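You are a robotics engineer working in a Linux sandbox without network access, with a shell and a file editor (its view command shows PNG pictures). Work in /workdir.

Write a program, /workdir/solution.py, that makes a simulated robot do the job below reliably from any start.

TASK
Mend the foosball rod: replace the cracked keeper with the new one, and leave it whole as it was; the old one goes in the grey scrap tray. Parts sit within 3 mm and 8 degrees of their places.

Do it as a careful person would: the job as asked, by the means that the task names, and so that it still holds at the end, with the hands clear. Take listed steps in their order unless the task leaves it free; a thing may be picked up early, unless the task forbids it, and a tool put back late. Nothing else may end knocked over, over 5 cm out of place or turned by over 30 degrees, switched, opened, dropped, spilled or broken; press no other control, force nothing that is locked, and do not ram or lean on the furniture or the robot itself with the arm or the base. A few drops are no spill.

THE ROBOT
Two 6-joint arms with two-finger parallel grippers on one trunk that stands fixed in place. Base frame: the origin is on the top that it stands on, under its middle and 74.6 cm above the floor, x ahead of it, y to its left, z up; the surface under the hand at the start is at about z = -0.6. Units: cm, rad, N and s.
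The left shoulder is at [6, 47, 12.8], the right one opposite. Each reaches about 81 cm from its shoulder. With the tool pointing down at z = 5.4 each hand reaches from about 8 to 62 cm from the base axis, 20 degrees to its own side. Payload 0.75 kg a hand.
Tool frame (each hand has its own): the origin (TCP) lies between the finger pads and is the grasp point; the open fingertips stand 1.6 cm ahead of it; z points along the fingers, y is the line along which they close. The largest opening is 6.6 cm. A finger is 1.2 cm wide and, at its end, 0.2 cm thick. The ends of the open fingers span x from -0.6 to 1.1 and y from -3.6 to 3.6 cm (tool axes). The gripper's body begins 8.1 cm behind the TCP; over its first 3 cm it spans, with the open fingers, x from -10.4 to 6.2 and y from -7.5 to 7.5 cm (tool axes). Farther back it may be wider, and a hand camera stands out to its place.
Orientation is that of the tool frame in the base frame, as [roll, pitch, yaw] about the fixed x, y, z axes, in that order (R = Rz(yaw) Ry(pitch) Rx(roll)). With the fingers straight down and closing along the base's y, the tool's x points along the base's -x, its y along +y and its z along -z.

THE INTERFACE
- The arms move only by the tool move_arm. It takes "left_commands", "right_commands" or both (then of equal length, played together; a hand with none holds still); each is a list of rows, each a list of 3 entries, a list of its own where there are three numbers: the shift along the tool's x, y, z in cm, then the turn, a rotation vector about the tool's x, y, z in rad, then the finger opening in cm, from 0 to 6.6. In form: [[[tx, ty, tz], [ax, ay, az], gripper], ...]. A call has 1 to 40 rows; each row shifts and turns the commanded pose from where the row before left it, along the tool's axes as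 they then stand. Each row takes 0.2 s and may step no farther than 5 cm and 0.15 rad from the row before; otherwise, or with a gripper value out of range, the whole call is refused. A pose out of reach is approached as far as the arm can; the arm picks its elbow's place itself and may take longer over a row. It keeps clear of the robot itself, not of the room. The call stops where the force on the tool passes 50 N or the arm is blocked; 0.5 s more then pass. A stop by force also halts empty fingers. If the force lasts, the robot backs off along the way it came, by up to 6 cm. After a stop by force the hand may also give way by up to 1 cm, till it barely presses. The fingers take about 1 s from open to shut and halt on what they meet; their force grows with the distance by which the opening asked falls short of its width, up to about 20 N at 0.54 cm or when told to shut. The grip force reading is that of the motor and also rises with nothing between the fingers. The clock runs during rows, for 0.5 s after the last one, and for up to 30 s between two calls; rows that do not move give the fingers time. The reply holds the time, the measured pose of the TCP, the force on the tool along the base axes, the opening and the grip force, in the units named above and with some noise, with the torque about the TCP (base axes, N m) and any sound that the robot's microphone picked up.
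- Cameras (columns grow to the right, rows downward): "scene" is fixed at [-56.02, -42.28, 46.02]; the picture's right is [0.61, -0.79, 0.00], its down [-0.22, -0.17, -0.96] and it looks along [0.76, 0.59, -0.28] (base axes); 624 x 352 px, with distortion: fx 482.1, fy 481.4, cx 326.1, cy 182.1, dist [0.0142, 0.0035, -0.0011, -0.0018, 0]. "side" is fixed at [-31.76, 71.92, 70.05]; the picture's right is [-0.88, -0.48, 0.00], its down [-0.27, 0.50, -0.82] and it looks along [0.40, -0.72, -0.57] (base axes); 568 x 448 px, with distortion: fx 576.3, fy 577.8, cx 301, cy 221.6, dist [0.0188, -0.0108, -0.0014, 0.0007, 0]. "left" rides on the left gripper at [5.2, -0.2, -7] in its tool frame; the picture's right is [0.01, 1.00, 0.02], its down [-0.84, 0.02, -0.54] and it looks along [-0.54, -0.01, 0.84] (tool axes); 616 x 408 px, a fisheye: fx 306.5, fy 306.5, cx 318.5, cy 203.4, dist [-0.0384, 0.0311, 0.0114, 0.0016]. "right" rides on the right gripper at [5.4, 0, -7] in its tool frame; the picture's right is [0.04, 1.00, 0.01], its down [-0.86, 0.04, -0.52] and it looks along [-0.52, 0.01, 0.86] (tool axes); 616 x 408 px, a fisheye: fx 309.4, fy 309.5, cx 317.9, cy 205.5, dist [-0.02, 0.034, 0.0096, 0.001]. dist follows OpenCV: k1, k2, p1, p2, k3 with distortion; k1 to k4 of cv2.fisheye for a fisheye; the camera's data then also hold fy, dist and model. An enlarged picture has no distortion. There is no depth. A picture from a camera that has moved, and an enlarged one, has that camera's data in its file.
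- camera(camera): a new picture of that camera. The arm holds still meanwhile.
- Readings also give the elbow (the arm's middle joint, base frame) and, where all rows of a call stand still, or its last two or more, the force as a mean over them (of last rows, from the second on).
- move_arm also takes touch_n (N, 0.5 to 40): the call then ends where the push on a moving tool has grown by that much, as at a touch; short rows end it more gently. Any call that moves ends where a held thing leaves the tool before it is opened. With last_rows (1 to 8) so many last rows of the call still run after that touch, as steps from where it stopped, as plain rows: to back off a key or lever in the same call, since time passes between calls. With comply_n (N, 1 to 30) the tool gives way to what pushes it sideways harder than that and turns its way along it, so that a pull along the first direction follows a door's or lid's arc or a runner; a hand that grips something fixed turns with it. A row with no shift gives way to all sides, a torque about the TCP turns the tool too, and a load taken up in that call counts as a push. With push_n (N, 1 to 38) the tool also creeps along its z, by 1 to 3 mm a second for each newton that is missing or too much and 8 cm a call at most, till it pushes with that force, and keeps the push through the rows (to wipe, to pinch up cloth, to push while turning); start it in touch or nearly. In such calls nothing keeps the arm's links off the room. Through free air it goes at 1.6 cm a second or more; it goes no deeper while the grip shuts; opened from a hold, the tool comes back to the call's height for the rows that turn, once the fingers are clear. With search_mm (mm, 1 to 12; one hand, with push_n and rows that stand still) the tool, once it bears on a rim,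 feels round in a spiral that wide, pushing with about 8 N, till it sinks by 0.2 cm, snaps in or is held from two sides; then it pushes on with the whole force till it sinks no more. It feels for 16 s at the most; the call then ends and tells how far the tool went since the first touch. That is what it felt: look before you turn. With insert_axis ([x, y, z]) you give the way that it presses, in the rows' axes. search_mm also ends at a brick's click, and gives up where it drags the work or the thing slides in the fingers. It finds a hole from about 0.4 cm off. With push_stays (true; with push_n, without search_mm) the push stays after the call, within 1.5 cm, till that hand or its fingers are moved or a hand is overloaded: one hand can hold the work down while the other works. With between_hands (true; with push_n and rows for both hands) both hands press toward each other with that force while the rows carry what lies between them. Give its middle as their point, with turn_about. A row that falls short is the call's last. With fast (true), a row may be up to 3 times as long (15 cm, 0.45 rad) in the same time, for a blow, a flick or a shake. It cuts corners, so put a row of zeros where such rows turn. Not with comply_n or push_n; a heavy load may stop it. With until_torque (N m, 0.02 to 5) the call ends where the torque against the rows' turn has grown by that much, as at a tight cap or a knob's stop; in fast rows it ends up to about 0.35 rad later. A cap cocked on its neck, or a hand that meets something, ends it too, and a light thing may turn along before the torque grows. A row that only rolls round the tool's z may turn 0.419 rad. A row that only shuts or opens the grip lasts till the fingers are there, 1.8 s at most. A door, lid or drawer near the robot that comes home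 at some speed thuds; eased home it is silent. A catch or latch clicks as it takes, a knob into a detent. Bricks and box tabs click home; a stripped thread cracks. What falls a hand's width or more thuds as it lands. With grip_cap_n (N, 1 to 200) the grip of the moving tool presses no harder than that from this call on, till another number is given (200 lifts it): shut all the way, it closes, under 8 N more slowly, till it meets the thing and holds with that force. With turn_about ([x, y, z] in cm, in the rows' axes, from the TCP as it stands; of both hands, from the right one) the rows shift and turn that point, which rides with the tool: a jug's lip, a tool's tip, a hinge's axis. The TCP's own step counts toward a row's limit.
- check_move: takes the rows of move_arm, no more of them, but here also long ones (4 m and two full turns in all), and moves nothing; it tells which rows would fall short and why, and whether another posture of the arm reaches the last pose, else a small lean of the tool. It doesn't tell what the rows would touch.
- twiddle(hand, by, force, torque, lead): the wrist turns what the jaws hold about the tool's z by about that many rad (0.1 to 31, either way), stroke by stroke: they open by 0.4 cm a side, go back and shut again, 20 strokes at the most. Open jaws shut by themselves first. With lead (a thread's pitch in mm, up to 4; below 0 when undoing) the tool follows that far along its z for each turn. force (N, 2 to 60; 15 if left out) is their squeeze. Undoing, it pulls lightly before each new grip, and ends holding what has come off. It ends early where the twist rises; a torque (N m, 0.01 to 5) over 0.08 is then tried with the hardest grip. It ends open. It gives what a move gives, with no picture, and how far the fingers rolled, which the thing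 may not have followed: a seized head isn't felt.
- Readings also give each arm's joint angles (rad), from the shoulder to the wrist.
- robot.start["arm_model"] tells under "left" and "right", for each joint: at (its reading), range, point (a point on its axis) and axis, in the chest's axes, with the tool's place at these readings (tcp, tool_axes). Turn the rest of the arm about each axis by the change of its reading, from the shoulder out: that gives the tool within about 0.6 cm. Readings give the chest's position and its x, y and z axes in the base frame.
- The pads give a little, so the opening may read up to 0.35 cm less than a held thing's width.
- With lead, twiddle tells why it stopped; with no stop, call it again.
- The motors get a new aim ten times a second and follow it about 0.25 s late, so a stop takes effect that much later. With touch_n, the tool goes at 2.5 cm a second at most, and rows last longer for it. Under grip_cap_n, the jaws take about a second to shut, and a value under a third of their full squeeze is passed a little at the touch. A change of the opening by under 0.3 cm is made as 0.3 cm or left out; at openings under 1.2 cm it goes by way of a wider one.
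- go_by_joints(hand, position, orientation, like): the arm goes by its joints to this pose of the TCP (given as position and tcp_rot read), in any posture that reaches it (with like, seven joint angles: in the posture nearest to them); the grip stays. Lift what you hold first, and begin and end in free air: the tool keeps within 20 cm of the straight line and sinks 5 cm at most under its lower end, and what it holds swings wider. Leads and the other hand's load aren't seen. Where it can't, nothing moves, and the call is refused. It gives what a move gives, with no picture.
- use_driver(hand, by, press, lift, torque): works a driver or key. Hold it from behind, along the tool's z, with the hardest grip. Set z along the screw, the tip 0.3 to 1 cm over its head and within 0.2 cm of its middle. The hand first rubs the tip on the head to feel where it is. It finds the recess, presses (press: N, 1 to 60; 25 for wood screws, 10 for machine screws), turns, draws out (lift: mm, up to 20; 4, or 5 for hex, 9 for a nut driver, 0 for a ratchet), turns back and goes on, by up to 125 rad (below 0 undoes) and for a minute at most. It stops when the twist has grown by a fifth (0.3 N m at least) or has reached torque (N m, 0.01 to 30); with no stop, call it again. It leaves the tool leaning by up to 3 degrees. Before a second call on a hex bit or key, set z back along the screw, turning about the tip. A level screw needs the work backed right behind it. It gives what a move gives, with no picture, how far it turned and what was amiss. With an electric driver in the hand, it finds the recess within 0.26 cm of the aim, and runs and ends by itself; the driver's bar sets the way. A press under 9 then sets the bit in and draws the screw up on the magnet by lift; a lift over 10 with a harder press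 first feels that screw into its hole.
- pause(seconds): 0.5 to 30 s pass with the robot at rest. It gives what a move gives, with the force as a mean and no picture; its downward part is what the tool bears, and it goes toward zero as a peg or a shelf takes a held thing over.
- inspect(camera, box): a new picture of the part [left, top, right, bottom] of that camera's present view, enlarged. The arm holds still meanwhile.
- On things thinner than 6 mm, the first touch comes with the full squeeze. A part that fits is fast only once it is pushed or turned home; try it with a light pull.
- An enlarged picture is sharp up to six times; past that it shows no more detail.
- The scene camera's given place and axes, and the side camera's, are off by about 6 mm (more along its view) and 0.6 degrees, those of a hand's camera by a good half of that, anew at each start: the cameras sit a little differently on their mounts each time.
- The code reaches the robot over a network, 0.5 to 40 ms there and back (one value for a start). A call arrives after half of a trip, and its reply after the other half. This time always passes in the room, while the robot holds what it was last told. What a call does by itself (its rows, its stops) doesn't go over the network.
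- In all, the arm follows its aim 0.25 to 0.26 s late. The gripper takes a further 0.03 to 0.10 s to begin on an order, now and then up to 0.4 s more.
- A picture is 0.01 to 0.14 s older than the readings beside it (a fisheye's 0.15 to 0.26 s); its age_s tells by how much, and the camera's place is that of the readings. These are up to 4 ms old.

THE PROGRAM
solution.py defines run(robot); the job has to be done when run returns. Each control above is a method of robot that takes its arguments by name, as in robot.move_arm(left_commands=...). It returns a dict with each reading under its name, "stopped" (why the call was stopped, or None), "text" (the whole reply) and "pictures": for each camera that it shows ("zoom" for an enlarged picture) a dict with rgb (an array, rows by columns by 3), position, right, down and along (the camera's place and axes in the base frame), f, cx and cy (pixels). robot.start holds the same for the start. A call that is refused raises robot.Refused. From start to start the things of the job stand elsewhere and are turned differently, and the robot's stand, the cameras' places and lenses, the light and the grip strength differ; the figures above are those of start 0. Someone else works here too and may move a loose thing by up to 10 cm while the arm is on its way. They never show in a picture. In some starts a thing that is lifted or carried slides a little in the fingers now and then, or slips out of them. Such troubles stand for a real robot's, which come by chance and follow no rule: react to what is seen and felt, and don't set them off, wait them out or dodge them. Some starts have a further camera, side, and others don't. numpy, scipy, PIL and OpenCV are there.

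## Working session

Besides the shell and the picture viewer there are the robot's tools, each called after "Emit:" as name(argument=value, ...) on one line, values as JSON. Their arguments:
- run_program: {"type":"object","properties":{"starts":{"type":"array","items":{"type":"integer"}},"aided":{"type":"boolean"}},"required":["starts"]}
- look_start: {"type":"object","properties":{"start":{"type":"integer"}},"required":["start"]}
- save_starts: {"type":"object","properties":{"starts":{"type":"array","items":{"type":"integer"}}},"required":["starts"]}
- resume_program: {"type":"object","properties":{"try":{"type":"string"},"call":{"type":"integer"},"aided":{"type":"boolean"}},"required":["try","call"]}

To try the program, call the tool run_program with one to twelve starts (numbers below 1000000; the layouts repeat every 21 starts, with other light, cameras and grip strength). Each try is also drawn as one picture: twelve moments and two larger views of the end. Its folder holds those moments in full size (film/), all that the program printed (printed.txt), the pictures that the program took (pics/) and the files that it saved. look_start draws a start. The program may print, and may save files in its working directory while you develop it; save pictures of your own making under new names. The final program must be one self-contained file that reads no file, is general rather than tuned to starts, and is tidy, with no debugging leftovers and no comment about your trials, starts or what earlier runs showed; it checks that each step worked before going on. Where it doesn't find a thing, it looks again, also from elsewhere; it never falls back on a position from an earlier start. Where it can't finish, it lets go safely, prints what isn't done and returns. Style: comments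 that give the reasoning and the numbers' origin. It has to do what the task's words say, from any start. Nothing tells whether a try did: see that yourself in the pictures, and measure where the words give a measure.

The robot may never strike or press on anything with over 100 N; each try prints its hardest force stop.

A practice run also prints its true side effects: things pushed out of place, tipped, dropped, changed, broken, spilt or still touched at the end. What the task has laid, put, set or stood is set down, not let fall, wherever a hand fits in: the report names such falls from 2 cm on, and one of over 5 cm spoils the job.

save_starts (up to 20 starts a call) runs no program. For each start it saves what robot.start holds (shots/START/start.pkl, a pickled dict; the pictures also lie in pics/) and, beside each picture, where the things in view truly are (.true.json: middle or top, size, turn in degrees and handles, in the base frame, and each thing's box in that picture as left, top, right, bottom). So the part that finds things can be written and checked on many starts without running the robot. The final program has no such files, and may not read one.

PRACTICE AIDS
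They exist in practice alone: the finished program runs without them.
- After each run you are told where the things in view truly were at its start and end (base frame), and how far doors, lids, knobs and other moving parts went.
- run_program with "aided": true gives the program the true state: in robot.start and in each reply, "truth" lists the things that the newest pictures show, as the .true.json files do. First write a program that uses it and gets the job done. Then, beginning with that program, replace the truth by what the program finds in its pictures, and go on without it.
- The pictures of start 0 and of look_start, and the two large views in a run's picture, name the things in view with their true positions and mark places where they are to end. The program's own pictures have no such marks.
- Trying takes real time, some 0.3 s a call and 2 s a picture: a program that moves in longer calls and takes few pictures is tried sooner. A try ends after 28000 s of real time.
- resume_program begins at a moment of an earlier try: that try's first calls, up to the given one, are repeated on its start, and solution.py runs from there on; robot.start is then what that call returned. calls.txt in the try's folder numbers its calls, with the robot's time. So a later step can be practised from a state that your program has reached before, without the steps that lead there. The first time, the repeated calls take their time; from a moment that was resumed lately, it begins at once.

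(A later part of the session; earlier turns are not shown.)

```bash
cd /workdir && cat src/g_job.py
```

```text
# ---------------------------------------------------------------------------
# The job. The right hand, on the bumper's side, does all that goes along the
# rod; the left one draws the pin and keeps it until it is wanted again.
# ---------------------------------------------------------------------------

# Where the hands wait and look (x, y, z and heading in the base frame): high and to
# the side, with the camera, which leans 32 degrees, turned to the table's middle.
LOOKOUTS = {"left": [(22, 32, 24, 58), (6, 28, 24, 100), (18, 12, 24, 0), (14, 8, 24, 120)],
            "right": [(16, -26, 24, -80), (14, -12, 24, -150), (18, -14, 24, 20),
                      (8, -24, 24, -150)]}
TITLES = {"old": "cracked keeper", "new": "new keeper", "pin": "lock pin", "bumper": "bumper",
          "tray": "scrap tray"}
TRAYS = [tray_shape(*sizes) for sizes in itertools.product((1.02, 0.98, 1.06, 0.94), repeat=2)]
# Forces as read, in N: the stated 20 to pull and 28 to press, with the joints'
# friction on top, yet under the robot's own stop at 50.
PULL, PRESS = 38, 43
PADS = (0.2, 0, 0.6)  # the point between the pads' middles, in tool axes


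class Job:
    def __init__(self, robot):
        self.world = World(robot.start)
        self.world.put("stand", None, shift(9.5 * Z), spread(0, 0))
        for name, part in PARTS.items():
            self.world.put(name, "stand", part.seat, spread(0.04, 0.02))
        self.world.put("tray", "stand", pose(), spread(0, 0))
        self.eyes = Eyes(robot, self.world)
        self.left, self.right = self.arms = [Arm(robot, self.world, hand) for hand in HANDS]
        self.pressed = {"pin", "bumper"}  # the parts that have been pushed home

    # How things stand

    def at(self, name):
        return self.world.place(name, "stand")

    def known(self, name):
        return bool(self.world.frames[name].shape)

    def held(self, name):
        return name in (self.left.held, self.right.held)

    def misfit(self, name):
        """How a part lies from its seat, in the seat's axes: x is the way off."""
        misses = offset(PARTS[name].seat, self.at(name) @ PARTS[name].alike)
        return misses[length(misses[:, 3:]).argmin()]

    def mounted(self, name, depth=0.0):
        """Whether a part is on the rod, or in it, at least so deep."""
        miss = self.misfit(name)
        return (self.known(name) and -1 < miss[0] < PARTS[name].stroke - depth
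                and length(miss[1:3]) < 0.7)

    def seated(self, name):
        """Pushed home and within two thirds of the 3 mm and 8 degrees asked for;
        the last third is left for the error of measuring. Round parts may be spun."""
        miss = self.misfit(name)
        return (name in self.pressed and self.known(name) and not self.held(name)
                and length(miss[:3]) < 0.2 and length(miss[3 if name == "new" else 4:]) < 5.3 * DEG)

    def off(self, name):
        return self.known(name) and not self.mounted(name)

    def aside(self, name):
        return self.off(name) and not self.held(name)

    def scrapped(self, name):
        if self.held(name) or not (self.known(name) and self.known("tray")):
            return False
        corners = apply(self.world.place(name, "tray"), PARTS[name].shape.corners)
        return (np.abs(corners) < self.world.frames["tray"].shape.corners.max(0) + 2 * Z).all()

    def stowed(self, name):
        """Whether a keeper lies in the tray, or at least stands safely on the table."""
        return self.scrapped(name) or self.aside(name) and self.at(name)[2, 2] > 0.99

    # Finding things

    def cameras(self, arm):
        return [arm.hand] + self.world.fixed

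    def retire(self, arm, number=0):
        x, y, z, heading = LOOKOUTS[arm.hand][number]
        goal = inv(self.world.place("stand")) @ shift((x, y, z)) @ spin(heading * DEG * Z)
        if length(offset(arm.tool, goal @ spin(np.pi * X))) > 3:
            arm.travel(goal @ spin(np.pi * X))

    def viewpoints(self, first):
        """Cameras to search with: as they stand, and then free hands from other places."""
        yield from first
        for number, arm in itertools.product(range(4), self.arms):
            if not arm.held:
                self.retire(arm, number)
                arm.grip(6.6)
                yield from self.cameras(arm) if number == 0 else [arm.hand]
                self.retire(arm)

    def survey(self):
        """Finds the rod, and calibrates all cameras and both arms on it."""
        world, eyes = self.world, self.eyes
        for arm in self.arms:
            self.retire(arm)
            eyes.use(eyes.view(arm.hand), [arm.hand])  # the fingers tell how the camera sits
        for name in eyes.landmarks[1:]:
            world.frames[name].shape = PARTS[name].shape
        rests = shift(9.5 * Z) @ turns(Z, range(-140, -39, 5))  # it lies across, bumper to the right
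        if not any(eyes.find(eyes.landmarks, camera, rests, [STAND])
                   for camera in self.viewpoints(world.fixed)):
            raise Setback("the rod is not to be seen")
        for camera in world.fixed:
            eyes.use(eyes.view(camera, eyes.around("stand", 2)), eyes.landmarks)
            close = np.vstack([eyes.around("old", 1), eyes.around("bumper", 1)])
            eyes.use(eyes.view(camera, close), eyes.landmarks)
        for hand in HANDS:
            eyes.use(eyes.view(hand), eyes.landmarks)
        self.find("new", world.fixed + ["right"])
        eyes.look("new", world.fixed)
        # The leaflet stands behind the work and leans back by 27 degrees.
        foot = max(8, self.at("new")[1, 3] + 2.5)
        world.put("leaflet", "stand", shift((0, foot, TABLE)) @ spin(-27 * DEG * X), spread(0, 0),
                  Shape([block((-30, 30), (0, 20), (3, 30))]))
        self.find("tray", ["left"] + world.fixed)

    def find(self, name, cameras):
        """Seeks a loose thing all over the table."""
        if name == "tray":
            rests, shapes = resting(0, pose(), range(0, 180, 8)), TRAYS
        else:
            rests, shapes = np.concatenate(PARTS[name].rests), [PARTS[name].shape]
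        if not any(self.eyes.find([name], camera, rests, shapes)
                   for camera in self.viewpoints(cameras)):
            raise Setback(f"the {TITLES[name]} is not to be seen")

    def stayed(self, name, cameras):
        """Measures a loose thing again, since someone may move it. True if it is
        still in its place, False if not, None if that is hidden."""
        before = self.at(name)
        self.world.loosen(name, spread((0.3, 0.3, 0.02), (0.005, 0.005, 0.06)))
        return self.eyes.look(name, cameras) and bool(length(offset(before, self.at(name))) < 1.5)

    def remeasure(self, name, doubt, cameras):
        """Looks for a part close to where it was, and failing that farther round."""
        for share in 0.1, 0.7:
            self.world.loosen(name, share * doubt)
            seen = self.eyes.look(name, cameras)
            if seen:
                break
        return seen

    def locate(self, name, cameras):
        if not (self.known(name) and self.stayed(name, cameras)):
            self.find(name, cameras)

    # Holding things

    def width(self, name, grasp):
        """A part's width between the pads."""
        solid = min(PARTS[name].shape.solids, key=lambda solid: solid.distance(apply(grasp, PADS)))
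        return np.ptp(apply(inv(grasp), solid.corners)[:, 1])

    def check_hold(self, arm, cameras):
        """Measures how the part sits in the fingers now, since it may slide and
        swing there. True if it was seen."""
        if arm.gap < 1.2:  # the thinnest part, the pin's head, reads 1.6
            raise Setback(f"the {TITLES[arm.held]} slipped out of the fingers")
        return self.remeasure(arm.held, spread((1, 0.15, 1), (0.1, 0.5, 0.1)), cameras)

    def carry(self, arm, goal):
        """Brings the held part to a pose through free air."""
        self.check_hold(arm, [arm.hand])
        for _ in range(3):
            arm.travel(goal @ self.world.place(arm.hand, arm.held))
            if not self.check_hold(arm, self.cameras(arm)):
                break
            miss = offset(goal, self.at(arm.held))
            if length(miss[:3]) < 1.5 and length(miss[3:]) < 0.15:
                return
        raise Setback(f"the {TITLES[arm.held]} isn't where the hand should have it")

    def lift(self, arm):
        arm.line(shift(3 * Z) @ arm.tool, 0.8)

    def take(self, arm, name, grasp):
        """Closes the hand on a part, in this pose relative to it. The hand comes
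        closer in stages, and goes on only while it sees the part in its place."""
        world, width, loose = self.world, self.width(name, grasp), not self.mounted(name)
        arm.grip(min(width + 1.6, 6.6))
        arm.travel(self.at(name) @ grasp @ shift(-7 * Z))
        for back in 7, 3.5, 0, 0:
            cameras = self.cameras(arm) if back == 7 else [arm.hand]
            seen = self.stayed(name, cameras) if loose else self.eyes.look(name, [arm.hand])
            if not seen and (back or loose):
                raise Setback(f"the {TITLES[name]} doesn't show where it was")
            if back == 7 and name != "new" and not self.mounted("new") and self.known("new"):
                if self.stayed("new", cameras) is False:
                    raise Setback("the new keeper has moved, and may be in the way")
            arm.settle(self.at(name) @ grasp @ shift(-back * Z), 0.18 + back / 20)
        arm.grip(0)
        if name in self.eyes.landmarks:
            self.eyes.landmarks.remove(name)
        arm.held = name
        self.pressed.discard(name)
        world.attach(name, arm.hand)
        world.loosen(name, spread(0.1, 0.03))
        if not width - 0.5 < arm.gap < width + 0.3:  # the pads give by up to 0.35 cm
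            self.let_go(arm)
            raise Setback(f"the fingers missed the {TITLES[name]}")
        self.check_hold(arm, [arm.hand])

    def let_go(self, arm):
        """Opens, backs off along the fingers, and looks where the part stayed. One
        that was on the rod may be anywhere between the fingers' place and its seat."""
        name, arm.held = arm.held, None
        self.world.attach(name, "stand")
        places, miss = [self.at(name)], self.misfit(name)
        if length(miss[1:3]) < 1 and miss[0] < PARTS[name].stroke + 4:
            places += [PARTS[name].seat @ shift(x * X) for x in np.arange(0, miss[0], 1.5)]
        arm.grip(min(max(arm.gap, 2) + 1.5, 6.6))
        arm.line(arm.tool @ shift(-7 * Z), 0.8)
        for place, doubt in [(places[0], 0.25)] + [(place, 0.65) for place in places]:
            self.world.put(name, "stand", place, spread(doubt, doubt / 4), PARTS[name].shape)
            if self.eyes.look(name, self.cameras(arm)):
                return
        self.world.frames[name].shape = None

    def seat_merits(self, arm, name, grasps, ignore=()):
        """For each grasp and each way round that the part can sit, the least merit
        of the hand's poses along the stroke."""
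        part = PARTS[name]
        stroke = np.linspace(0, part.stroke + part.run_up, 2 + int(part.stroke / 2.5))
        places = part.seat @ shift(np.outer(stroke, X)) @ part.alike[:, None]
        return np.array([arm.merit(places @ grasp, [name, *ignore], self.width(name, grasp) + 1,
                                   (name, inv(grasp))).min(1) for grasp in grasps])

    def reachable(self, arm, name, grasps, ignore=()):
        """Those grasps that will do for a part where it is now, the best first."""
        widths = np.array([self.width(name, grasp) for grasp in grasps]).round(1)
        merits = np.zeros(len(grasps))
        for width in set(widths):
            merits[widths == width] = arm.merit(
                self.at(name) @ grasps[widths == width, None] @ shift(np.outer((0, -7), Z)),
                [name, *ignore], width + 1.6).min(1)
        merits[length(apply(grasps, PADS)[:, 0]) > 3] /= 3  # a round head gives a poor hold
        order = np.argsort(-merits)[:min((merits > 0.02).sum(), 30)]
        return grasps[order], merits[order]

    def best_grasp(self, arm, name, ignore=(), laying=True):
        """The grasp that best suits a part's place and all that is to be done with
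        it, and its merit."""
        along_rod = name != "old" or self.mounted(name)
        grasps, *merits = self.reachable(
            arm, name, PARTS[name].grasps if along_rod else PARTS[name].holds, ignore)
        if not len(grasps):
            return None, -1
        if along_rod:
            merits.append(self.seat_merits(arm, name, grasps, ignore).max(1))
        if name == "old" and laying:  # once it is off the rod, it could also be taken anew
            merits.append([max(self.plan_laying(arm, name, grasp)[0], 0.1 * along_rod)
                           for grasp in grasps])
        least = np.min(merits, 0)
        best = (least * (1 + 0.2 * np.mean(merits, 0).clip(0))).argmax()
        return grasps[best], least[best]

    # Setting things down

    def free_places(self, arm, name):
        """Poses in which a part could wait on bare table, clear of all strokes."""
        spots = np.mgrid[-4:28:1.5, -14:12:1.5, TABLE:TABLE + 1].reshape(3, -1).T
        spots = spots[np.abs(spots[:, 1]) > (8 if name in ("old", "new") else 5)]
        spots = spots[(spots[:, 0] > 9) | (spots[:, 1] > 0)]
        spots = spots[apply(self.world.place("stand"), spots)[:, 0] > 2]  # off the table's edge
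        for other in set(self.world.bodies()) & {"post", *PARTS} - {name}:
            apart = length(spots[:, :2] - self.at(other)[:2, 3])
            spots = spots[apart > (11 if other == "post" else 8)]
        cost = self.eyes.clutter(spots, self.cameras(arm))
        # What the left hand is to fetch should wait nearer to its side.
        wish = (4, 0) if name in ("old", "pin") else (19, 0)
        cost = cost.clip(1.5 * cost.min()) + 0.01 * length(spots[:, :2] - wish)
        chosen = []
        for spot in spots[np.argsort(cost)][np.sort(cost) < cost.min() + 0.25]:
            if all(length(spot - other) > 2.5 for other in chosen):
                chosen.append(spot)
        return combined(shift(np.array(chosen[:6]) * (1, 1, 0)), PARTS[name].rests[0])

    def set_down(self, arm, distance=1.4):
        """Lowers the hand till what it holds is borne; friction reads as up to 7 N."""
        arm.slide(-Z, distance, 9)
        self.let_go(arm)

    def park(self, arm, places):
        """Sets the held part down in the best of these poses, turning it little."""
        name = arm.held
        grasp = self.world.place(arm.hand, name)
        places = shift(0.4 * Z) @ combined(places, PARTS[name].alike)
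        merits = arm.merit(places @ grasp, (), arm.gap + 1.5, (name, inv(grasp)))
        if merits.max() < 0:
            raise Setback(f"there is no place to put the {TITLES[name]} down")
        turn = length(offset(self.at(name), places)[:, 3:])
        goal = places[(merits * (np.linspace(1, 0.95, len(merits)) - 0.1 * turn)).argmax()]
        self.carry(arm, shift(2.5 * Z) @ goal)
        arm.settle(goal @ self.world.place(arm.hand, name), 0.2)
        self.set_down(arm)

    def shift_aside(self, arm, name):
        """Takes a loose part and puts it down in a free place, the right way up."""
        places = self.free_places(arm, name)
        grasps, merits = self.reachable(arm, name, PARTS[name].holds)
        there = [arm.merit(shift(0.4 * Z) @ combined(places, PARTS[name].alike, grasp), [name],
                           self.width(name, grasp) + 1.5).max() for grasp in grasps]
        if not len(grasps) or np.minimum(merits, there).max() < 0.02:
            raise Setback(f"the {TITLES[name]} can't be taken where it lies")
        self.take(arm, name, grasps[np.minimum(merits, there).argmax()])
        self.lift(arm)
        self.park(arm, places)

    # Taking the rod apart

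    def make_room(self, arm, name):
        """Moves any loose part that stands in the way of this one."""
        for other in PARTS:
            if other == name or not self.aside(other) or self.scrapped(other):
                continue
            if self.stayed(other, self.cameras(self.right)) is False:
                self.find(other, self.cameras(self.right))
            merit = max(self.best_grasp(arm, name, (), False)[1], 0)
            if merit < 0.4 and merit < 0.7 * self.best_grasp(arm, name, [other], False)[1]:
                self.shift_aside(self.right, other)
                self.retire(self.right)

    def take_off(self, arm, name):
        """Draws a part off the rod, or the pin out of it, and keeps it in the hand."""
        self.make_room(arm, name)
        part, (grasp, merit) = PARTS[name], self.best_grasp(arm, name)
        if merit < 0:
            raise Setback(f"there is no room to take the {TITLES[name]}")
        self.take(arm, name, grasp)
        for limit in PULL, 15:  # a second, light pull makes up for what the fingers slid
            arm.slide(part.seat[:3, 0], part.stroke + 0.5 - self.misfit(name)[0], limit)
            self.check_hold(arm, self.cameras(arm))
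            if not self.mounted(name, -0.2):
                return self.lift(arm)
        raise Setback(f"the {TITLES[name]} didn't come off")

    def put_by(self, arm, name):
        places = self.free_places(arm, name)
        if not arm.held:
            self.take_off(arm, name)
        self.park(arm, places)

    # Putting it together

    def fetch(self, arm, name):
        """Picks a part up, after moving and turning it if no grasp suits otherwise."""
        self.retire(arm)
        self.locate(name, self.cameras(arm))
        self.make_room(arm, name)
        grasp, merit = self.best_grasp(arm, name)
        if merit < 0.05:
            near = len(self.reachable(arm, name, PARTS[name].holds)[0])
            self.shift_aside(arm if near else self.right, name)
            raise Setback(f"the {TITLES[name]} had to be moved first")
        self.take(arm, name, grasp)
        self.lift(arm)

    def thread(self, arm, name):
        """Lines the held part up in front of its stroke, and slides it in till it bites."""
        part, way = PARTS[name], PARTS[name].seat[:3, 0]
        merits = self.seat_merits(arm, name, [self.world.place(arm.hand, name)])[0]
        if merits.max() < -0.5:
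            self.park(arm, self.free_places(arm, name))
            raise Setback(f"the {TITLES[name]} needs a better grip")
        mouth = shift(part.stroke * way) @ part.seat @ part.alike[merits.argmax()]
        self.carry(arm, shift(part.run_up * way + 3 * Z) @ mouth)
        for attempt in range(4):
            # The tapers catch 2 mm of error. After two misses the aim is varied by 1.5.
            aim = shift(np.cross(way, RANDOM.normal(0, 0.15 * (attempt > 1), 3))) @ mouth
            # Steps all in one direction, each corrected by a look: no joint has to
            # turn round through its slack just before the mouth.
            for gap in np.arange(part.run_up, -0.4, -0.3):
                for _ in range(3 if gap > 0.2 else 1):
                    arm.line(shift(gap * way) @ aim @ self.world.place(arm.hand, name))
                    self.check_hold(arm, self.cameras(arm) if 0.2 < gap < 0.4 else [arm.hand])
                    if length(offset(aim, self.at(name))[1:3]) < 0.15 + gap / 6:
                        break
            # Till it is seen to have entered, the push stays too light to shift it in the fingers.
            for limit in 20, 34:
                self.press(arm, name, self.misfit(name)[0] - part.stroke + part.bite + 0.2, limit)
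                self.check_hold(arm, [arm.hand])
                if self.mounted(name, part.bite):
                    return
                if not self.mounted(name, 0.7):
                    break
            arm.slide(way, part.stroke + 0.5 - self.misfit(name)[0], 22)
            self.check_hold(arm, self.cameras(arm))
        raise Setback(f"the {TITLES[name]} doesn't go in")

    def press(self, arm, name, distance, limit=PRESS):
        """Pushes a part toward its seat, and listens for it to snap in."""
        arm.slide(-PARTS[name].seat[:3, 0], distance, limit, "snap")
        if "snap" in arm.heard:
            self.pressed.add(name)

    def press_with_tips(self, arm, name):
        """Presses on the end of the pin or the bumper with shut fingers, which can't slip."""
        part, way = PARTS[name], PARTS[name].seat[:3, 0]
        tips = shift((part.shape.corners[:, 0].max() + 0.9) * X)  # their edge stays 3 mm off
        poses = grasps(tips @ turns(X, range(0, 360, 20)), 1.2)
        merits = arm.merit(self.at(name) @ poses[:, None] @ shift(np.outer((0, -4), Z)), (), 0)
        best = poses[(merits.min(1).clip(max=0.5) * (1.5 - poses[:, 0, 2])).argmax()]
        arm.travel(self.at(name) @ best @ shift(-4 * Z))
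        self.eyes.look(name, [arm.hand])
        arm.grip(0)
        arm.settle(self.at(name) @ best, 0.15)
        self.press(arm, name, self.misfit(name)[0] + 1)
        arm.line(arm.tool @ shift(-5 * Z))
        arm.grip(4)
        self.world.put(name, "stand", part.seat @ spin(self.misfit(name)[3] * X),
                       spread(0.1 + 0.4 * np.abs(way), 0.05), part.shape)
        if self.eyes.look(name, self.cameras(arm)):
            self.pressed.add(name)  # with the full force; whether it is home is now seen

    def put_on(self, arm, name):
        if name != "new" and self.mounted(name) and not arm.held:
            self.press_with_tips(arm, name)
        else:
            if self.mounted(name) and not arm.held:
                self.take(arm, name, self.best_grasp(arm, name)[0])
            else:
                if not arm.held:
                    self.fetch(arm, name)
                self.thread(arm, name)
            if name == "new":  # it only rests against the collar
                self.press(arm, name, self.misfit(name)[0] + 0.3, 28)
                self.pressed.add(name)
            elif name not in self.pressed:
                self.press(arm, name, self.misfit(name)[0] + 0.4)
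            self.check_hold(arm, [arm.hand])
            self.let_go(arm)
        if not self.seated(name):
            raise Setback(f"the {TITLES[name]} isn't home")
        if name not in self.eyes.landmarks:
            self.eyes.landmarks.append(name)

    # Clearing up

    def plan_laying(self, arm, name, grasp):
        """How best to lay a keeper in the tray. The hand can't tilt far enough to hold
        it level there, so its foot is set down first and it swings down in the fingers.
        Returns the merit, and the keeper's and the tool's poses during that swing."""
        tray, by_faces = self.at("tray"), abs(grasp[1, 1]) > 0.7
        tray = shift((*tray[:2, 3], TABLE)) @ spin(np.arctan2(tray[1, 0], tray[0, 0]) * Z)
        # The floor is 0.4 cm thick, and the keeper's middle lies 2.1 cm below its bore.
        flat = (shift((2.1, 0, 0.4 + (1.8 if by_faces else 1.4))) @ spin(90 * DEG * Y)
                @ spin((0 if by_faces else 90) * DEG * Z))
        foot, plans = np.array([-6.55, 0, 0.9]), []
        # Askew by 24 degrees it still fits; that and a lean get the forearm past the post.
        for turn, askew, lean, alike, swing in itertools.product(
                (0, 180), range(-24, 25, 12), range(-20, 21, 10), PARTS[name].alike,
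                range(0, 61, 12)):
            arc = (tray @ spin((turn + askew) * DEG * Z) @ shift(foot + 2 * abs(lean) * DEG * Z)
                   @ spin(lean * DEG * X) @ turns(Y, np.linspace(-swing, 0, 13))
                   @ shift(-foot) @ flat @ alike)
            pads = apply(arc @ grasp, PADS)[:, 0]
            plans.append((1 - 0.005 * (swing + abs(askew) + abs(lean)), arc,
                          shift(pads - pads[0]) @ arc[0] @ grasp))
        ease, arcs, tools = map(np.array, zip(*plans))
        stations = tools[:, [0, 0, -1]] @ shift(np.outer((-6, 0, 0), Z))
        merits = arm.merit(stations, [name], self.width(name, grasp) + 1.2)
        merits = ease * merits.min(1).clip(max=0.9)
        return merits.max(), arcs[merits.argmax()], tools[merits.argmax()]

    def scrap(self, arm, name):
        self.locate("tray", self.cameras(self.left))
        if self.scrapped(name):
            return
        if not arm.held:
            self.fetch(arm, name)
        for _ in range(4):
            merit, arc, tools = self.plan_laying(arm, name, self.world.place(arm.hand, name))
            if merit < 0:
                self.park(arm, self.free_places(arm, name))
                raise Setback(f"the {TITLES[name]} needs a better grip")
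            above = shift(-6 * tools[0, :3, 2]) @ arc[0]
            miss = offset(above, self.at(name))
            if length(miss[:3]) < 2 and length(miss[3:]) < 0.3:
                break
            self.carry(arm, above)
            self.locate("tray", [*HANDS] + self.world.fixed)
        else:
            raise Setback("the tray doesn't stay in its place")
        arm.settle(tools[0] @ shift(-5 * Z), 0.4)
        arm.settle(tools[0], 0.3)
        arm.play(arm.posture(tools, arm.angles))
        self.world.frames[name].local = inv(tools[-1]) @ arc[-1]
        self.set_down(arm)

    def check(self):
        """With the hands clear, measures every part afresh against the stand."""
        for arm in self.arms:
            self.retire(arm)
        self.eyes.landmarks = ["stand"]
        for name in filter(self.known, PARTS):
            if self.remeasure(name, spread(1, 0.3), [*HANDS] + self.world.fixed) is False:
                self.world.frames[name].shape = None
        self.locate("tray", ["left"] + self.world.fixed)

    # When something goes wrong

    def recover(self, arm):
        """Takes a hand out of the work. What is on the rod or has slipped is let go."""
        arm.relax()
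        if arm.held and (arm.gap < 1.2 or self.mounted(arm.held, PARTS[arm.held].bite)):
            self.let_go(arm)
        elif arm.held and self.mounted(arm.held):
            arm.slide(PARTS[arm.held].seat[:3, 0], PARTS[arm.held].bite + 0.3, PULL)
        elif not arm.held and arm.tool[2, 3] < 6:
            arm.line(arm.tool @ shift(-6 * Z))
        # Perhaps a picture has misled the arm's calibration, so it is trusted less.
        self.world.loosen(arm.hand + " arm", spread(0.006, 0.01))
        if not arm.held:
            self.retire(arm)

    def attempt(self, action, *arguments):
        try:
            action(*arguments)
            return True
        except (Setback, self.eyes.robot.Refused) as trouble:
            print(f"Setback: {trouble}.")
            return False

    def unload(self, arm):
        """Frees a hand that has no further use for what it holds."""
        def park():
            self.park(arm, self.free_places(arm, arm.held))
        for _ in range(2):
            if arm.held and not self.attempt(park):
                self.attempt(self.recover, arm)
        if arm.held:
            self.attempt(self.set_down, arm, arm.tool[2, 3] - TABLE)

    def achieve(self, aim, action, arm, name):
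        """Tries one step, with the other hand out of the way, until its aim is met.
        A part that has got lost is sought first."""
        def step():
            self.retire(self.left if arm is self.right else self.right)
            if not self.known(name):
                self.find(name, self.cameras(arm))
            if not aim(name):
                action(arm, name)
        for _ in range(7):
            if not aim(name) and not self.attempt(step):
                self.attempt(self.recover, arm)
        return aim(name)

    def mend(self):
        left, right = self.arms
        if not (any(self.attempt(self.survey) for _ in range(3))
                and self.achieve(self.aside, self.put_by, right, "bumper")
                and self.achieve(self.off, self.take_off, left, "pin")
                and self.achieve(self.off, self.take_off, right, "old")):
            return
        # If the right hand can't get to the tray, the left one does it when it is free.
        self.achieve(self.stowed, self.scrap, right, "old")
        self.unload(right)
        for _ in range(2):  # what the check finds amiss gets a second round
            whole = all(self.achieve(self.seated, self.put_on, arm, name)  # in the leaflet's order
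                        for arm, name in ((right, "new"), (left, "pin"), (right, "bumper")))
            self.unload(left)
            self.unload(right)
            self.achieve(self.scrapped, self.scrap, left, "old")
            if not whole or self.attempt(self.check) and not self.undone():
                return

    def undone(self):
        return ([] if self.scrapped("old") else ["the cracked keeper isn't in the scrap tray"]) + [
            f"the {TITLES[name]} isn't home on the rod"
            for name in ("new", "pin", "bumper") if not self.seated(name)]


def run(robot):
    job = Job(robot)
    job.mend()
    for arm in job.arms:
        job.unload(arm)
        job.attempt(job.retire, arm)
    print(f"Not done: {'; '.join(job.undone())}." if job.undone() else "The rod is mended.")
```

```bash
cd /workdir && cat src/a_geom.py src/b_things.py src/c_world.py
```

```text
import functools
import itertools
from types import SimpleNamespace

import cv2
import numpy as np
from scipy.spatial import ConvexHull
from scipy.spatial.transform import Rotation

X, Y, Z = np.eye(3)
DEG = np.pi / 180


# ---------------------------------------------------------------------------
# Poses are 4 x 4 matrices; small motions are 6-vectors (shift in cm, turn in
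# rad). These helpers also take stacks of them.
# ---------------------------------------------------------------------------

def pose(axes=np.eye(3), place=(0, 0, 0)):
    result = np.zeros(np.broadcast_shapes(np.shape(axes)[:-2], np.shape(place)[:-1]) + (4, 4))
    result[..., :3, :3], result[..., :3, 3], result[..., 3, 3] = axes, place, 1
    return result


def shift(place):
    return pose(place=place)


def spin(vector):
    axes = Rotation.from_rotvec(np.array(vector, float).reshape(-1, 3)).as_matrix()
    return pose(axes.reshape(np.shape(vector) + (3,)))


def inv(frame):
    return np.linalg.inv(frame)


def apply(frame, points):
    return np.atleast_2d(points) @ frame[..., :3, :3].swapaxes(-1, -2) + frame[..., None, :3, 3]


def nudged(frame, motion):
    """The frame after a motion given in its own axes."""
    return frame @ shift(motion[..., :3]) @ spin(motion[..., 3:])


def offset(frame, other):
    """The motion, in the frame's own axes, that takes it to the other."""
    step = inv(frame) @ other
    turn = Rotation.from_matrix(step[..., :3, :3].reshape(-1, 3, 3)).as_rotvec()
    return np.concatenate([step[..., :3, 3], turn.reshape(step.shape[:-2] + (3,))], axis=-1)


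def adjoint(frame):
    """Maps a small motion in the frame's axes to the same motion in its parent's."""
    result = np.zeros((6, 6))
    result[:3, :3] = result[3:, 3:] = frame[:3, :3]
    result[:3, 3:] = np.cross(frame[:3, 3], frame[:3, :3].T).T
    return result


def length(vectors):
    return np.sqrt(np.einsum("...i,...i", vectors, vectors))


def unit(vectors):
    return vectors / (length(vectors)[..., None] + 1e-12)


# ---------------------------------------------------------------------------
# Shapes: unions of convex solids. Their edges are matched to the pictures, and
# the arms keep clear of them.
# ---------------------------------------------------------------------------

BOUNDS = unit(np.array([d for d in itertools.product((-1., 0., 1.), repeat=3) if any(d)]))


class Solid:
    """The convex hull of some points, in one colour (None: it isn't matched)."""

    def __init__(self, points, colour=None):
        hull = ConvexHull(points)
        self.colour = colour
        self.corners = hull.points[hull.vertices]
        self.middle = (self.corners.min(0) + self.corners.max(0)) / 2
        self.radius = length(self.corners - self.middle).max()
        self.bounds = (self.corners @ BOUNDS.T).max(0)
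        self.planes = np.unique(hull.equations.round(6), axis=0)
        face, side = np.nonzero(hull.neighbors > np.arange(len(hull.neighbors))[:, None])
        # An edge is its two ends and the normals of the two faces that meet there.
        edges = np.stack([hull.points[hull.simplices[face, (side + 1) % 3]],
                          hull.points[hull.simplices[face, (side + 2) % 3]],
                          hull.equations[face, :3],
                          hull.equations[hull.neighbors[face, side], :3]], axis=1)
        self.edges = edges[length(edges[:, 2] - edges[:, 3]) > 1e-4]

    def entry(self, eye, rays):
        """How far each unit ray from the eye runs before it enters (inf: it misses)."""
        result = np.full(len(rays), np.inf)
        way = self.middle - eye
        near = way @ way - (rays @ way) ** 2 < self.radius ** 2
        if near.any():
            # Shrunk by 0.04 mm, so that a solid doesn't hide its own outline.
            height = self.planes[:, :3] @ eye + self.planes[:, 3] + 0.004
            rate = rays[near] @ self.planes[:, :3].T + 1e-12
            first = np.where(rate < 0, -height / rate, -np.inf).max(1)
            last = np.where(rate > 0, -height / rate, np.inf).min(1)
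            result[near] = np.where((first < last) & (first > 0), first, np.inf)
        return result

    def distance(self, points):
        """A lower bound on the points' distance from the solid; below 0 inside."""
        return (points @ BOUNDS.T - self.bounds).max(-1)


def block(xs, ys, zs, colour=None, cut=0.0, bevel=0.0):
    """A box with its upright edges cut off and its top and bottom bevelled."""
    points = []
    for z, inset in (zs[0], bevel), (zs[0] + bevel, 0), (zs[1] - bevel, 0), (zs[1], bevel):
        corner = max(cut - 0.59 * inset, 0)  # 0.59 = 2 - sqrt(2), for a cut at 45 degrees
        for x, sx in (xs[0] + inset, 1), (xs[1] - inset, -1):
            for y, sy in (ys[0] + inset, 1), (ys[1] - inset, -1):
                points += [(x + sx * corner, y, z), (x, y + sy * corner, z)]
    return Solid(points, colour)


def ring(axis, height, radius, sides=36, middle=(0, 0, 0)):
    angles = np.arange(sides)[:, None] * 2 * np.pi / sides
    across = np.cos(angles) * np.roll(axis, 1) + np.sin(angles) * np.roll(axis, 2)
    return np.asarray(middle) + height * axis + radius * across


def turned(axis, profile, colour=None, sides=36, middle=(0, 0, 0)):
    """A solid of revolution; the profile lists (height, radius)."""
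    return Solid(np.vstack([ring(axis, h, r, sides, middle) for h, r in profile]), colour)


def ball(middle, radius, colour):
    angles = np.linspace(0.1, np.pi - 0.1, 14)
    return turned(Z, zip(radius * np.cos(angles), radius * np.sin(angles)), colour, 24, middle)


def rim(points, normal):
    """A closed line on a face, such as a hole's mouth, in the form of edges."""
    normals = np.tile(normal, (len(points), 1))
    return np.stack([points, np.roll(points, 1, axis=0), normals, normals], axis=1)


class Shape:
    """A body's form: true to 0.2 mm, or only to a millimetre or two if it is rough."""

    def __init__(self, solids, rims=(), rough=False):
        self.solids, self.rough = solids, rough
        drawn = [s for s in solids if s.colour]
        self.edges = np.concatenate([np.zeros((0, 4, 3))] + [s.edges for s in drawn] + list(rims))
        self.colours = np.array([s.colour for s in drawn for _ in s.edges]
                                + [PLAIN for line in rims for _ in line], int)
        self.middles = np.array([s.middle for s in drawn for _ in s.edges]
                                + [line[:, 0].mean(0) for line in rims for _ in line])
        # Facets of round parts meet at under 20 degrees and draw no line; rims do.
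        bend = length(self.edges[:, 2] - self.edges[:, 3])
        self.sharp = (bend > 20 * DEG) | (bend == 0)
        self.corners = np.vstack([s.corners for s in solids])

    def skin(self):
        """Points along all edges, about 1 cm apart, to test for clearance."""
        points = np.vstack([np.linspace(a, b, 2 + int(length(a - b)))
                            for solid in self.solids for a, b in solid.edges[:, :2]])
        points = points[np.argsort(-length(points - points.mean(0)))]
        return points[np.unique((points / 0.8).round(), axis=0, return_index=True)[1]]
# ---------------------------------------------------------------------------
# The things. Sizes are in cm, measured on enlarged pictures from several sides.
# The stand's frame lies on the rod's axis in the middle of the keeper's seat,
# with x toward the bumper, y the way the pin goes in, and z up.
# ---------------------------------------------------------------------------

PLAIN, RED, FADED, YELLOW, BLUE, BLACK, PALE = range(1, 8)
TABLE = -10.0
ROD_END = 12.9


def keeper_shape(shirt):
    """Origin in the middle of the bore, which runs along x; z points to the head."""
    return Shape(
        [block((-1.8, 1.8), (-1.4, 1.4), (-2.65, 1.95), shirt, 0.3, 0.3),
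         turned(Z, [(1.95, 0.6), (2.6, 0.6)], shirt, 24),
         ball((0, 0, 3.34), 1.15, shirt),
         block((-1.4, 1.4), (-1.05, 1.05), (-4.6, -2.68), PALE, 0.3, 0.25),
         turned(Z, [(-7.25, 0.62), (-4.6, 0.62)], shirt, 24, (-0.55, 0, 0)),
         turned(Z, [(-7.25, 0.62), (-4.6, 0.62)], shirt, 24, (0.55, 0, 0)),
         block((-1.2, 1.2), (-1.0, 1.0), (-8.65, -7.25), BLACK, 0.2, 0.2)],
        [rim(ring(X, side * 1.8, 0.84), side * X) for side in (-1, 1)]
        + [rim(ring(Y, side * 1.4, 0.43), side * Y) for side in (-1, 1)])


def tray_shape(long, wide):
    """Origin on the table under its middle; x runs along it. Its size varies."""
    x, y, z, wall = 8.6 * long, 6.05 * wide, 3.55, 0.3
    return Shape([block((-x, x), sorted((s * y, s * (y - wall))), (0, z), PALE) for s in (-1, 1)]
                 + [block(sorted((s * x, s * (x - wall))), (-y, y), (0, z), PALE) for s in (-1, 1)]
                 + [block((wall - x, x - wall), (wall - y, y - wall), (0, 0.4))], rough=True)


@functools.lru_cache(maxsize=None)
def hand_shape(gap):
    """The gripper in tool axes. Only the fingers' ends are matched to pictures."""
    def finger(side, sections, colour=None):
        return Solid([(x, side * (gap / 2 + y), z) for z, xs, ys in sections
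                      for x in xs for y in ys], colour)
    end = [(1.6, (-0.17, 0.85), (0.02, 0.18)), (-3.2, (-1.8, 1.8), (0.45, 2.3))]
    # The root overlaps the end, and so hides the seam between them.
    root = [(-2.9, (-1.8, 1.8), (0.4, 2.3)), (-5.5, (-2.7, 2.5), (0.4, 2.6)),
            (-8.1, (-2.2, 2.2), (0.4, 2.6))]
    return Shape([finger(side, end, BLACK) for side in (-1, 1)]
                 + [finger(side, root) for side in (-1, 1)]
                 + [block((-2.8, 2.8), (-7.5, 7.5), (-11.3, -8.1)),  # rail
                    block((-10.4, -3), (-2.4, 2.4), (-15, -9.8)),  # housing on its back
                    block((3, 6.2), (-1.2, 1.2), (-9.5, -7.6)),  # camera
                    block((-3, 3), (-3, 3), (-22.5, -11.3))])  # motors, up to the wrist


STAND = Shape([
    block((-20.45, -9.5), (-5.0, 5.0), (-10, -9.4), BLUE, 0.3),  # plate
    block((-17.15, -12.85), (-1.8, 1.8), (-9.8, -1.65), BLUE, 0.3, 0.3),  # column
    block((-17.5, -12.5), (-2.6, 2.6), (-1.95, -0.1), BLUE, 0.3, 0.3),  # clamp
    block((-17.5, -12.5), (-2.6, 2.6), (0.1, 1.95), BLUE, 0.3, 0.3),
    turned(X, [(-4.6, 1.29), (-4.4, 1.49), (-2.03, 1.49), (-1.83, 1.29)], BLACK),  # collar
    turned(X, [(-24, 0.79), (ROD_END, 0.79)]),  # the rod mirrors the room and has no sure edge
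    turned(X, [(-34, 1.9), (-23, 1.9)], sides=12)])  # handle
# The pin's origin is in the middle of its head, the bumper's in its own middle;
# both go home along their own -x, as the keeper does.
PIN = Shape([turned(X, [(-0.8, 0.84), (-0.69, 0.95), (0.69, 0.95), (0.8, 0.84)], YELLOW, 8),
             turned(X, [(-1.3, 0.39), (-0.8, 0.39)], PLAIN, 24),
             turned(X, [(-3.5, 0.13), (-2.9, 0.3), (-0.8, 0.3)], PLAIN, 24)])
BUMPER = Shape([turned(X, [(-1.69, 1.59), (1.44, 1.59), (1.69, 1.34)], BLACK)],
               [rim(ring(X, -1.69, 1.05), -X)])
# The robot's own post, in the base frame: foot, collar, hub, and a pole that leans back.
POST = Shape([turned(Z, [(-1, 5.3), (4.5, 5.0), (6.2, 4.5)], sides=12),
              turned(Z, [(6.2, 3.1), (7.8, 3.0)], sides=12),
              block((-2.2, 2.2), (-2.2, 2.2), (7.8, 10.5))]
             + [Solid(np.vstack([ring(Z, z, 1.7, 12, (-0.34 * (z - 10), 0, 0))
                                 for z in (low, low + 5)])) for low in range(10, 45, 5)])
FOREARM = Shape([block((-3.4, 3.4), (-3.4, 3.4), (0, 12)), block((-2, 2), (-2, 2), (12, 32))])


def turns(axis, degrees):
    return spin(np.outer(degrees, axis) * DEG)


def combined(*stacks):
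    """Every product of one pose from each stack."""
    return functools.reduce(lambda a, b: (a.reshape(-1, 1, 4, 4) @ b).reshape(-1, 4, 4), stacks)


def grasps(closings, depth):
    """Tool poses in a part's frame: from its +z, tilted about the closing line, with
    the hand either way round. The pads meet the part so far beyond the TCP."""
    return combined(closings, turns(Y, range(-90, 91, 10)), turns(Z, [0, 180]),
                    spin(np.pi * X) @ shift((-0.2, 0, -depth)))


def resting(height, turn, yaws):
    return shift((TABLE + height) * Z) @ turns(Z, yaws) @ turn


def keeper_part(shirt):
    # One that lies on its chest or back is taken by its sides, below the bore, and
    # one that stands in a tight place by its head.
    closings = np.array([pose(), shift(-1.7 * Z) @ spin(90 * DEG * Z),
                         *shift(3.34 * Z) @ turns(Z, range(0, 180, 30))])
    return SimpleNamespace(
        shape=keeper_shape(shirt), seat=pose(), stroke=ROD_END + 1.8, run_up=1.2, bite=3.0,
        alike=turns(Z, [0, 180]), grasps=grasps(closings[:1], 0.6), holds=grasps(closings, 0.6),
        rests=[resting(8.65, pose(), range(0, 360, 30)),
               resting(1.4, spin(90 * DEG * X), range(0, 360, 12)),
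               resting(1.8, spin(90 * DEG * Y), range(0, 360, 12))])


PIN_GRASPS = grasps(shift(0.2 * X) @ turns(X, np.arange(22.5, 360, 45)), 0.95)
BUMPER_GRASPS = grasps(turns(X, range(0, 360, 30)), 0.5)
# A part has its seat on the stand, the stroke that frees it, the run-up in which it is
# lined up, the bite from which on it stays by itself, the turns that leave it alike,
# grasps that bear a push and holds that will do to carry it, and its ways to rest on
# the table, the one it is best taken from first.
PARTS = {
    "old": keeper_part(FADED),
    "new": keeper_part(RED),
    "pin": SimpleNamespace(
        shape=PIN, seat=shift(-2.32 * Y) @ spin(-90 * DEG * Z), stroke=2.6, run_up=0.6, bite=1.7,
        alike=turns(X, range(0, 360, 45)), grasps=PIN_GRASPS, holds=PIN_GRASPS,
        rests=[resting(0.88, spin(22.5 * DEG * X), range(0, 360, 20)),
               resting(0.8, spin(90 * DEG * Y), [0, 22])]),
    "bumper": SimpleNamespace(
        shape=BUMPER, seat=shift(12.56 * X), stroke=ROD_END - 10.87, run_up=1.2, bite=1.5,
        alike=turns(X, range(0, 360, 30)), grasps=BUMPER_GRASPS, holds=BUMPER_GRASPS,
        rests=[resting(1.59, pose(), range(0, 360, 20)), resting(1.69, spin(90 * DEG * Y), [0]),
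               resting(1.69, spin(-90 * DEG * Y), [0])])}
# ---------------------------------------------------------------------------
# What is known of the room: a tree of frames under one Kalman filter.
# ---------------------------------------------------------------------------

HANDS = ("left", "right")
JOINTS = [0, 1, 3, 4, 5, 6]  # the third of the seven listed angles is no joint on this arm


def read_tool(reply, hand):
    axes = Rotation.from_euler("xyz", reply[hand + "_tcp_rot"]).as_matrix()
    return pose(axes, reply[hand + "_position"])


def read_camera(picture):
    axes = np.column_stack([picture["right"], picture["down"], picture["along"]])
    return pose(Rotation.from_matrix(axes).as_matrix(), picture["position"])


class Chain:
    """An arm's kinematics, for one posture or a stack of them."""

    def __init__(self, model, chest):
        self.at = np.array(model["at"])[JOINTS]
        self.low, self.high = np.array(model["range"])[JOINTS].T
        self.points = np.array(model["point"])[JOINTS] + chest
        self.axes = unit(np.array(model["axis"])[JOINTS])
        axes = Rotation.from_matrix(np.array(model["tool_axes"]).T).as_matrix()
        self.end = pose(axes, model["tcp"] + chest)

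    def forward(self, angles):
        """The tool's pose, and each joint's point and axis."""
        turns = shift(self.points) @ spin(self.axes * (angles - self.at)[..., None]) \
            @ shift(-self.points)
        links = np.stack(list(itertools.accumulate(np.moveaxis(turns, -3, 0), np.matmul)), -3)
        return (links[..., 5, :, :] @ self.end, (links @ shift(self.points))[..., :3, 3],
                (links[..., :3, :3] @ self.axes[:, :, None])[..., 0])

    def tool(self, angles):
        return self.forward(angles)[0]

    def rates(self, angles):
        """The tool's pose, and its motion in its own axes per radian of each joint."""
        tool, points, axes = self.forward(angles)
        sweep = np.cross(axes, tool[..., None, :3, 3] - points)
        both = np.concatenate([sweep @ tool[..., :3, :3], axes @ tool[..., :3, :3]], -1)
        return tool, both.swapaxes(-1, -2)

    def solve(self, goals, seed):
        """Angles for each goal, by damped Newton steps; nan where it is out of reach."""
        angles = np.broadcast_to(seed, goals.shape[:-2] + (6,)).copy()
        lever = np.repeat([1.0, 20.0], 3)  # turns count by the hand's length
        for _ in range(30):
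            tool, rates = self.rates(angles)
            miss, rates = offset(tool, goals) * lever, rates * lever[:, None]
            if np.abs(miss).max() < 1e-3:
                break
            back = rates.swapaxes(-1, -2)
            step = np.linalg.solve(back @ rates + 0.05 * np.eye(6), back @ miss[..., None])[..., 0]
            angles += step / np.maximum(np.abs(step).max(-1, keepdims=True) / 0.5, 1)
        angles = (angles + np.pi) % (2 * np.pi) - np.pi
        return np.where(length(miss)[..., None] < 0.02, angles, np.nan)

    def leeway(self, angles):
        """How far, in rad, a posture is from the joints' ends, from a stretched
        elbow and from a straight wrist, where the tool can't be steered well."""
        room = np.minimum(angles - self.low, self.high - angles).min(-1)
        return np.nan_to_num(np.min([room, angles[..., 2] - 0.3, angles[..., 4] - 0.15], 0), nan=-1)


def spread(cm, rad):
    return np.r_[np.broadcast_to(cm, 3), np.broadcast_to(rad, 3)]


class World:
    """Each frame has a pose in its parent and six error terms in the filter.

    A hand's frame hangs on its arm's, whose terms are the offsets between the
    joints' readings and their true angles. So every picture that shows a known
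    thing also calibrates the camera and the arm that took it.
    """

    def __init__(self, start):
        self.frames, self.covariance = {}, np.zeros((0, 0))
        self.chains, self.angles, self.offsets, self.mounts = {}, {}, {}, {}
        self.put("post", None, pose(), spread(0, 0), POST)
        for hand in HANDS:
            self.chains[hand] = Chain(start["arm_model"][hand], np.array(start["chest position"]))
            self.angles[hand] = np.array(start[hand + "_joint angles"])[JOINTS]
            self.offsets[hand] = np.zeros(6)
            self.mounts[hand] = inv(read_tool(start, hand)) @ read_camera(start["pictures"][hand])
            # Offsets of this size give the stated 2 to 6 degrees at the fingers.
            self.put(hand + " arm", None, pose(), [0.02, 0.025, 0.025, 0.035, 0.045, 0.035])
            self.put(hand, hand + " arm", pose(), spread(0.03, 0.002), hand_shape(6.6))
            self.put(hand + " eye", hand, self.mounts[hand], spread(0.3, 0.006))
            self.put(hand + " forearm", None, pose(), spread(0, 0), FOREARM)
            self.follow(hand, read_tool(start, hand))
        self.fixed = [camera for camera in start["pictures"] if camera not in HANDS]
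        for camera in self.fixed:  # stated: off by 6 mm, more along the view, and 0.6 degrees
            self.put(camera + " eye", None, read_camera(start["pictures"][camera]),
                     spread(0.8, 0.011))

    def put(self, name, parent, local, doubt, shape=None):
        """Sets a frame afresh, with these standard errors along its parent's axes."""
        if name not in self.frames:
            count = len(self.covariance)
            self.frames[name] = SimpleNamespace(terms=slice(count, count + 6), shape=None)
            self.covariance = np.pad(self.covariance, (0, 6))
        frame = self.frames[name]
        frame.parent, frame.local, frame.shape = parent, local, shape
        self.covariance[frame.terms] = self.covariance[:, frame.terms] = 0
        self.loosen(name, doubt)

    def loosen(self, name, doubt):
        frame = self.frames[name]
        axes = np.kron(np.eye(2), frame.local[:3, :3])
        self.covariance[frame.terms, frame.terms] += (axes.T * np.square(doubt)) @ axes

    def trace(self, name, trial=None):
        """A frame's pose in the base frame and its motion per error term."""
        if name is None:
            return pose(), np.zeros((6, len(self.covariance)))
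        frame = self.frames[name]
        above, rates = self.trace(frame.parent, trial)
        change = np.zeros(6) if trial is None else trial[frame.terms]
        if name.endswith(" arm"):
            hand = name.split()[0]
            local, own = self.chains[hand].rates(self.angles[hand] + self.offsets[hand] + change)
        else:
            local, own = nudged(frame.local, change), np.eye(6)
        rates = adjoint(inv(local)) @ rates
        rates[:, frame.terms] = own
        return above @ local, rates

    def between(self, origin, name, trial=None):
        """The same as trace, but as seen from another frame."""
        (first, first_rates), (second, rates) = self.trace(origin, trial), self.trace(name, trial)
        local = inv(first) @ second
        return local, rates - adjoint(inv(local)) @ first_rates

    def place(self, name, origin=None):
        return self.between(origin, name)[0]

    def doubt(self, name, origin):
        rates = self.between(origin, name)[1]
        return np.sqrt(np.abs(np.diag(rates @ self.covariance @ rates.T)))

    def attach(self, name, parent):
        """From now on the frame rides with this parent."""
        frame, mapping = self.frames[name], np.eye(len(self.covariance))
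        frame.local, mapping[frame.terms] = self.between(parent, name)
        frame.parent = parent
        self.covariance = mapping @ self.covariance @ mapping.T

    def accept(self, change, covariance):
        self.covariance = (covariance + covariance.T) / 2
        for name, frame in self.frames.items():
            if name.endswith(" arm"):
                self.offsets[name.split()[0]] += change[frame.terms]
            else:
                frame.local = nudged(frame.local, change[frame.terms])

    def follow(self, hand, reading, joints=None):
        """Takes in a new reading of the tool, which is steadier than the joints' own."""
        chain, frame = self.chains[hand], self.frames[hand]
        angles = chain.solve(reading, self.angles[hand] if joints is None else joints)
        # What the offsets don't explain (0.4 mm, 2 mrad) changes over half a radian.
        keep = np.exp(-length(angles - self.angles[hand]) / 0.5 - 0.005)
        frame.local = nudged(pose(), keep * offset(pose(), frame.local))
        self.covariance[frame.terms] *= keep
        self.covariance[:, frame.terms] *= keep
        self.loosen(hand, spread(0.04, 0.002) * np.sqrt(1 - keep ** 2))
        self.angles[hand] = angles
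        _, points, axes = chain.forward(angles + self.offsets[hand])
        back = unit(np.cross(axes[4], np.cross(points[2] - points[4], axes[4])))
        self.frames[hand + " forearm"].local = pose(
            np.column_stack([np.cross(axes[4], back), axes[4], back]), points[4])

    def bodies(self):
        return [name for name, frame in self.frames.items() if frame.shape]
```

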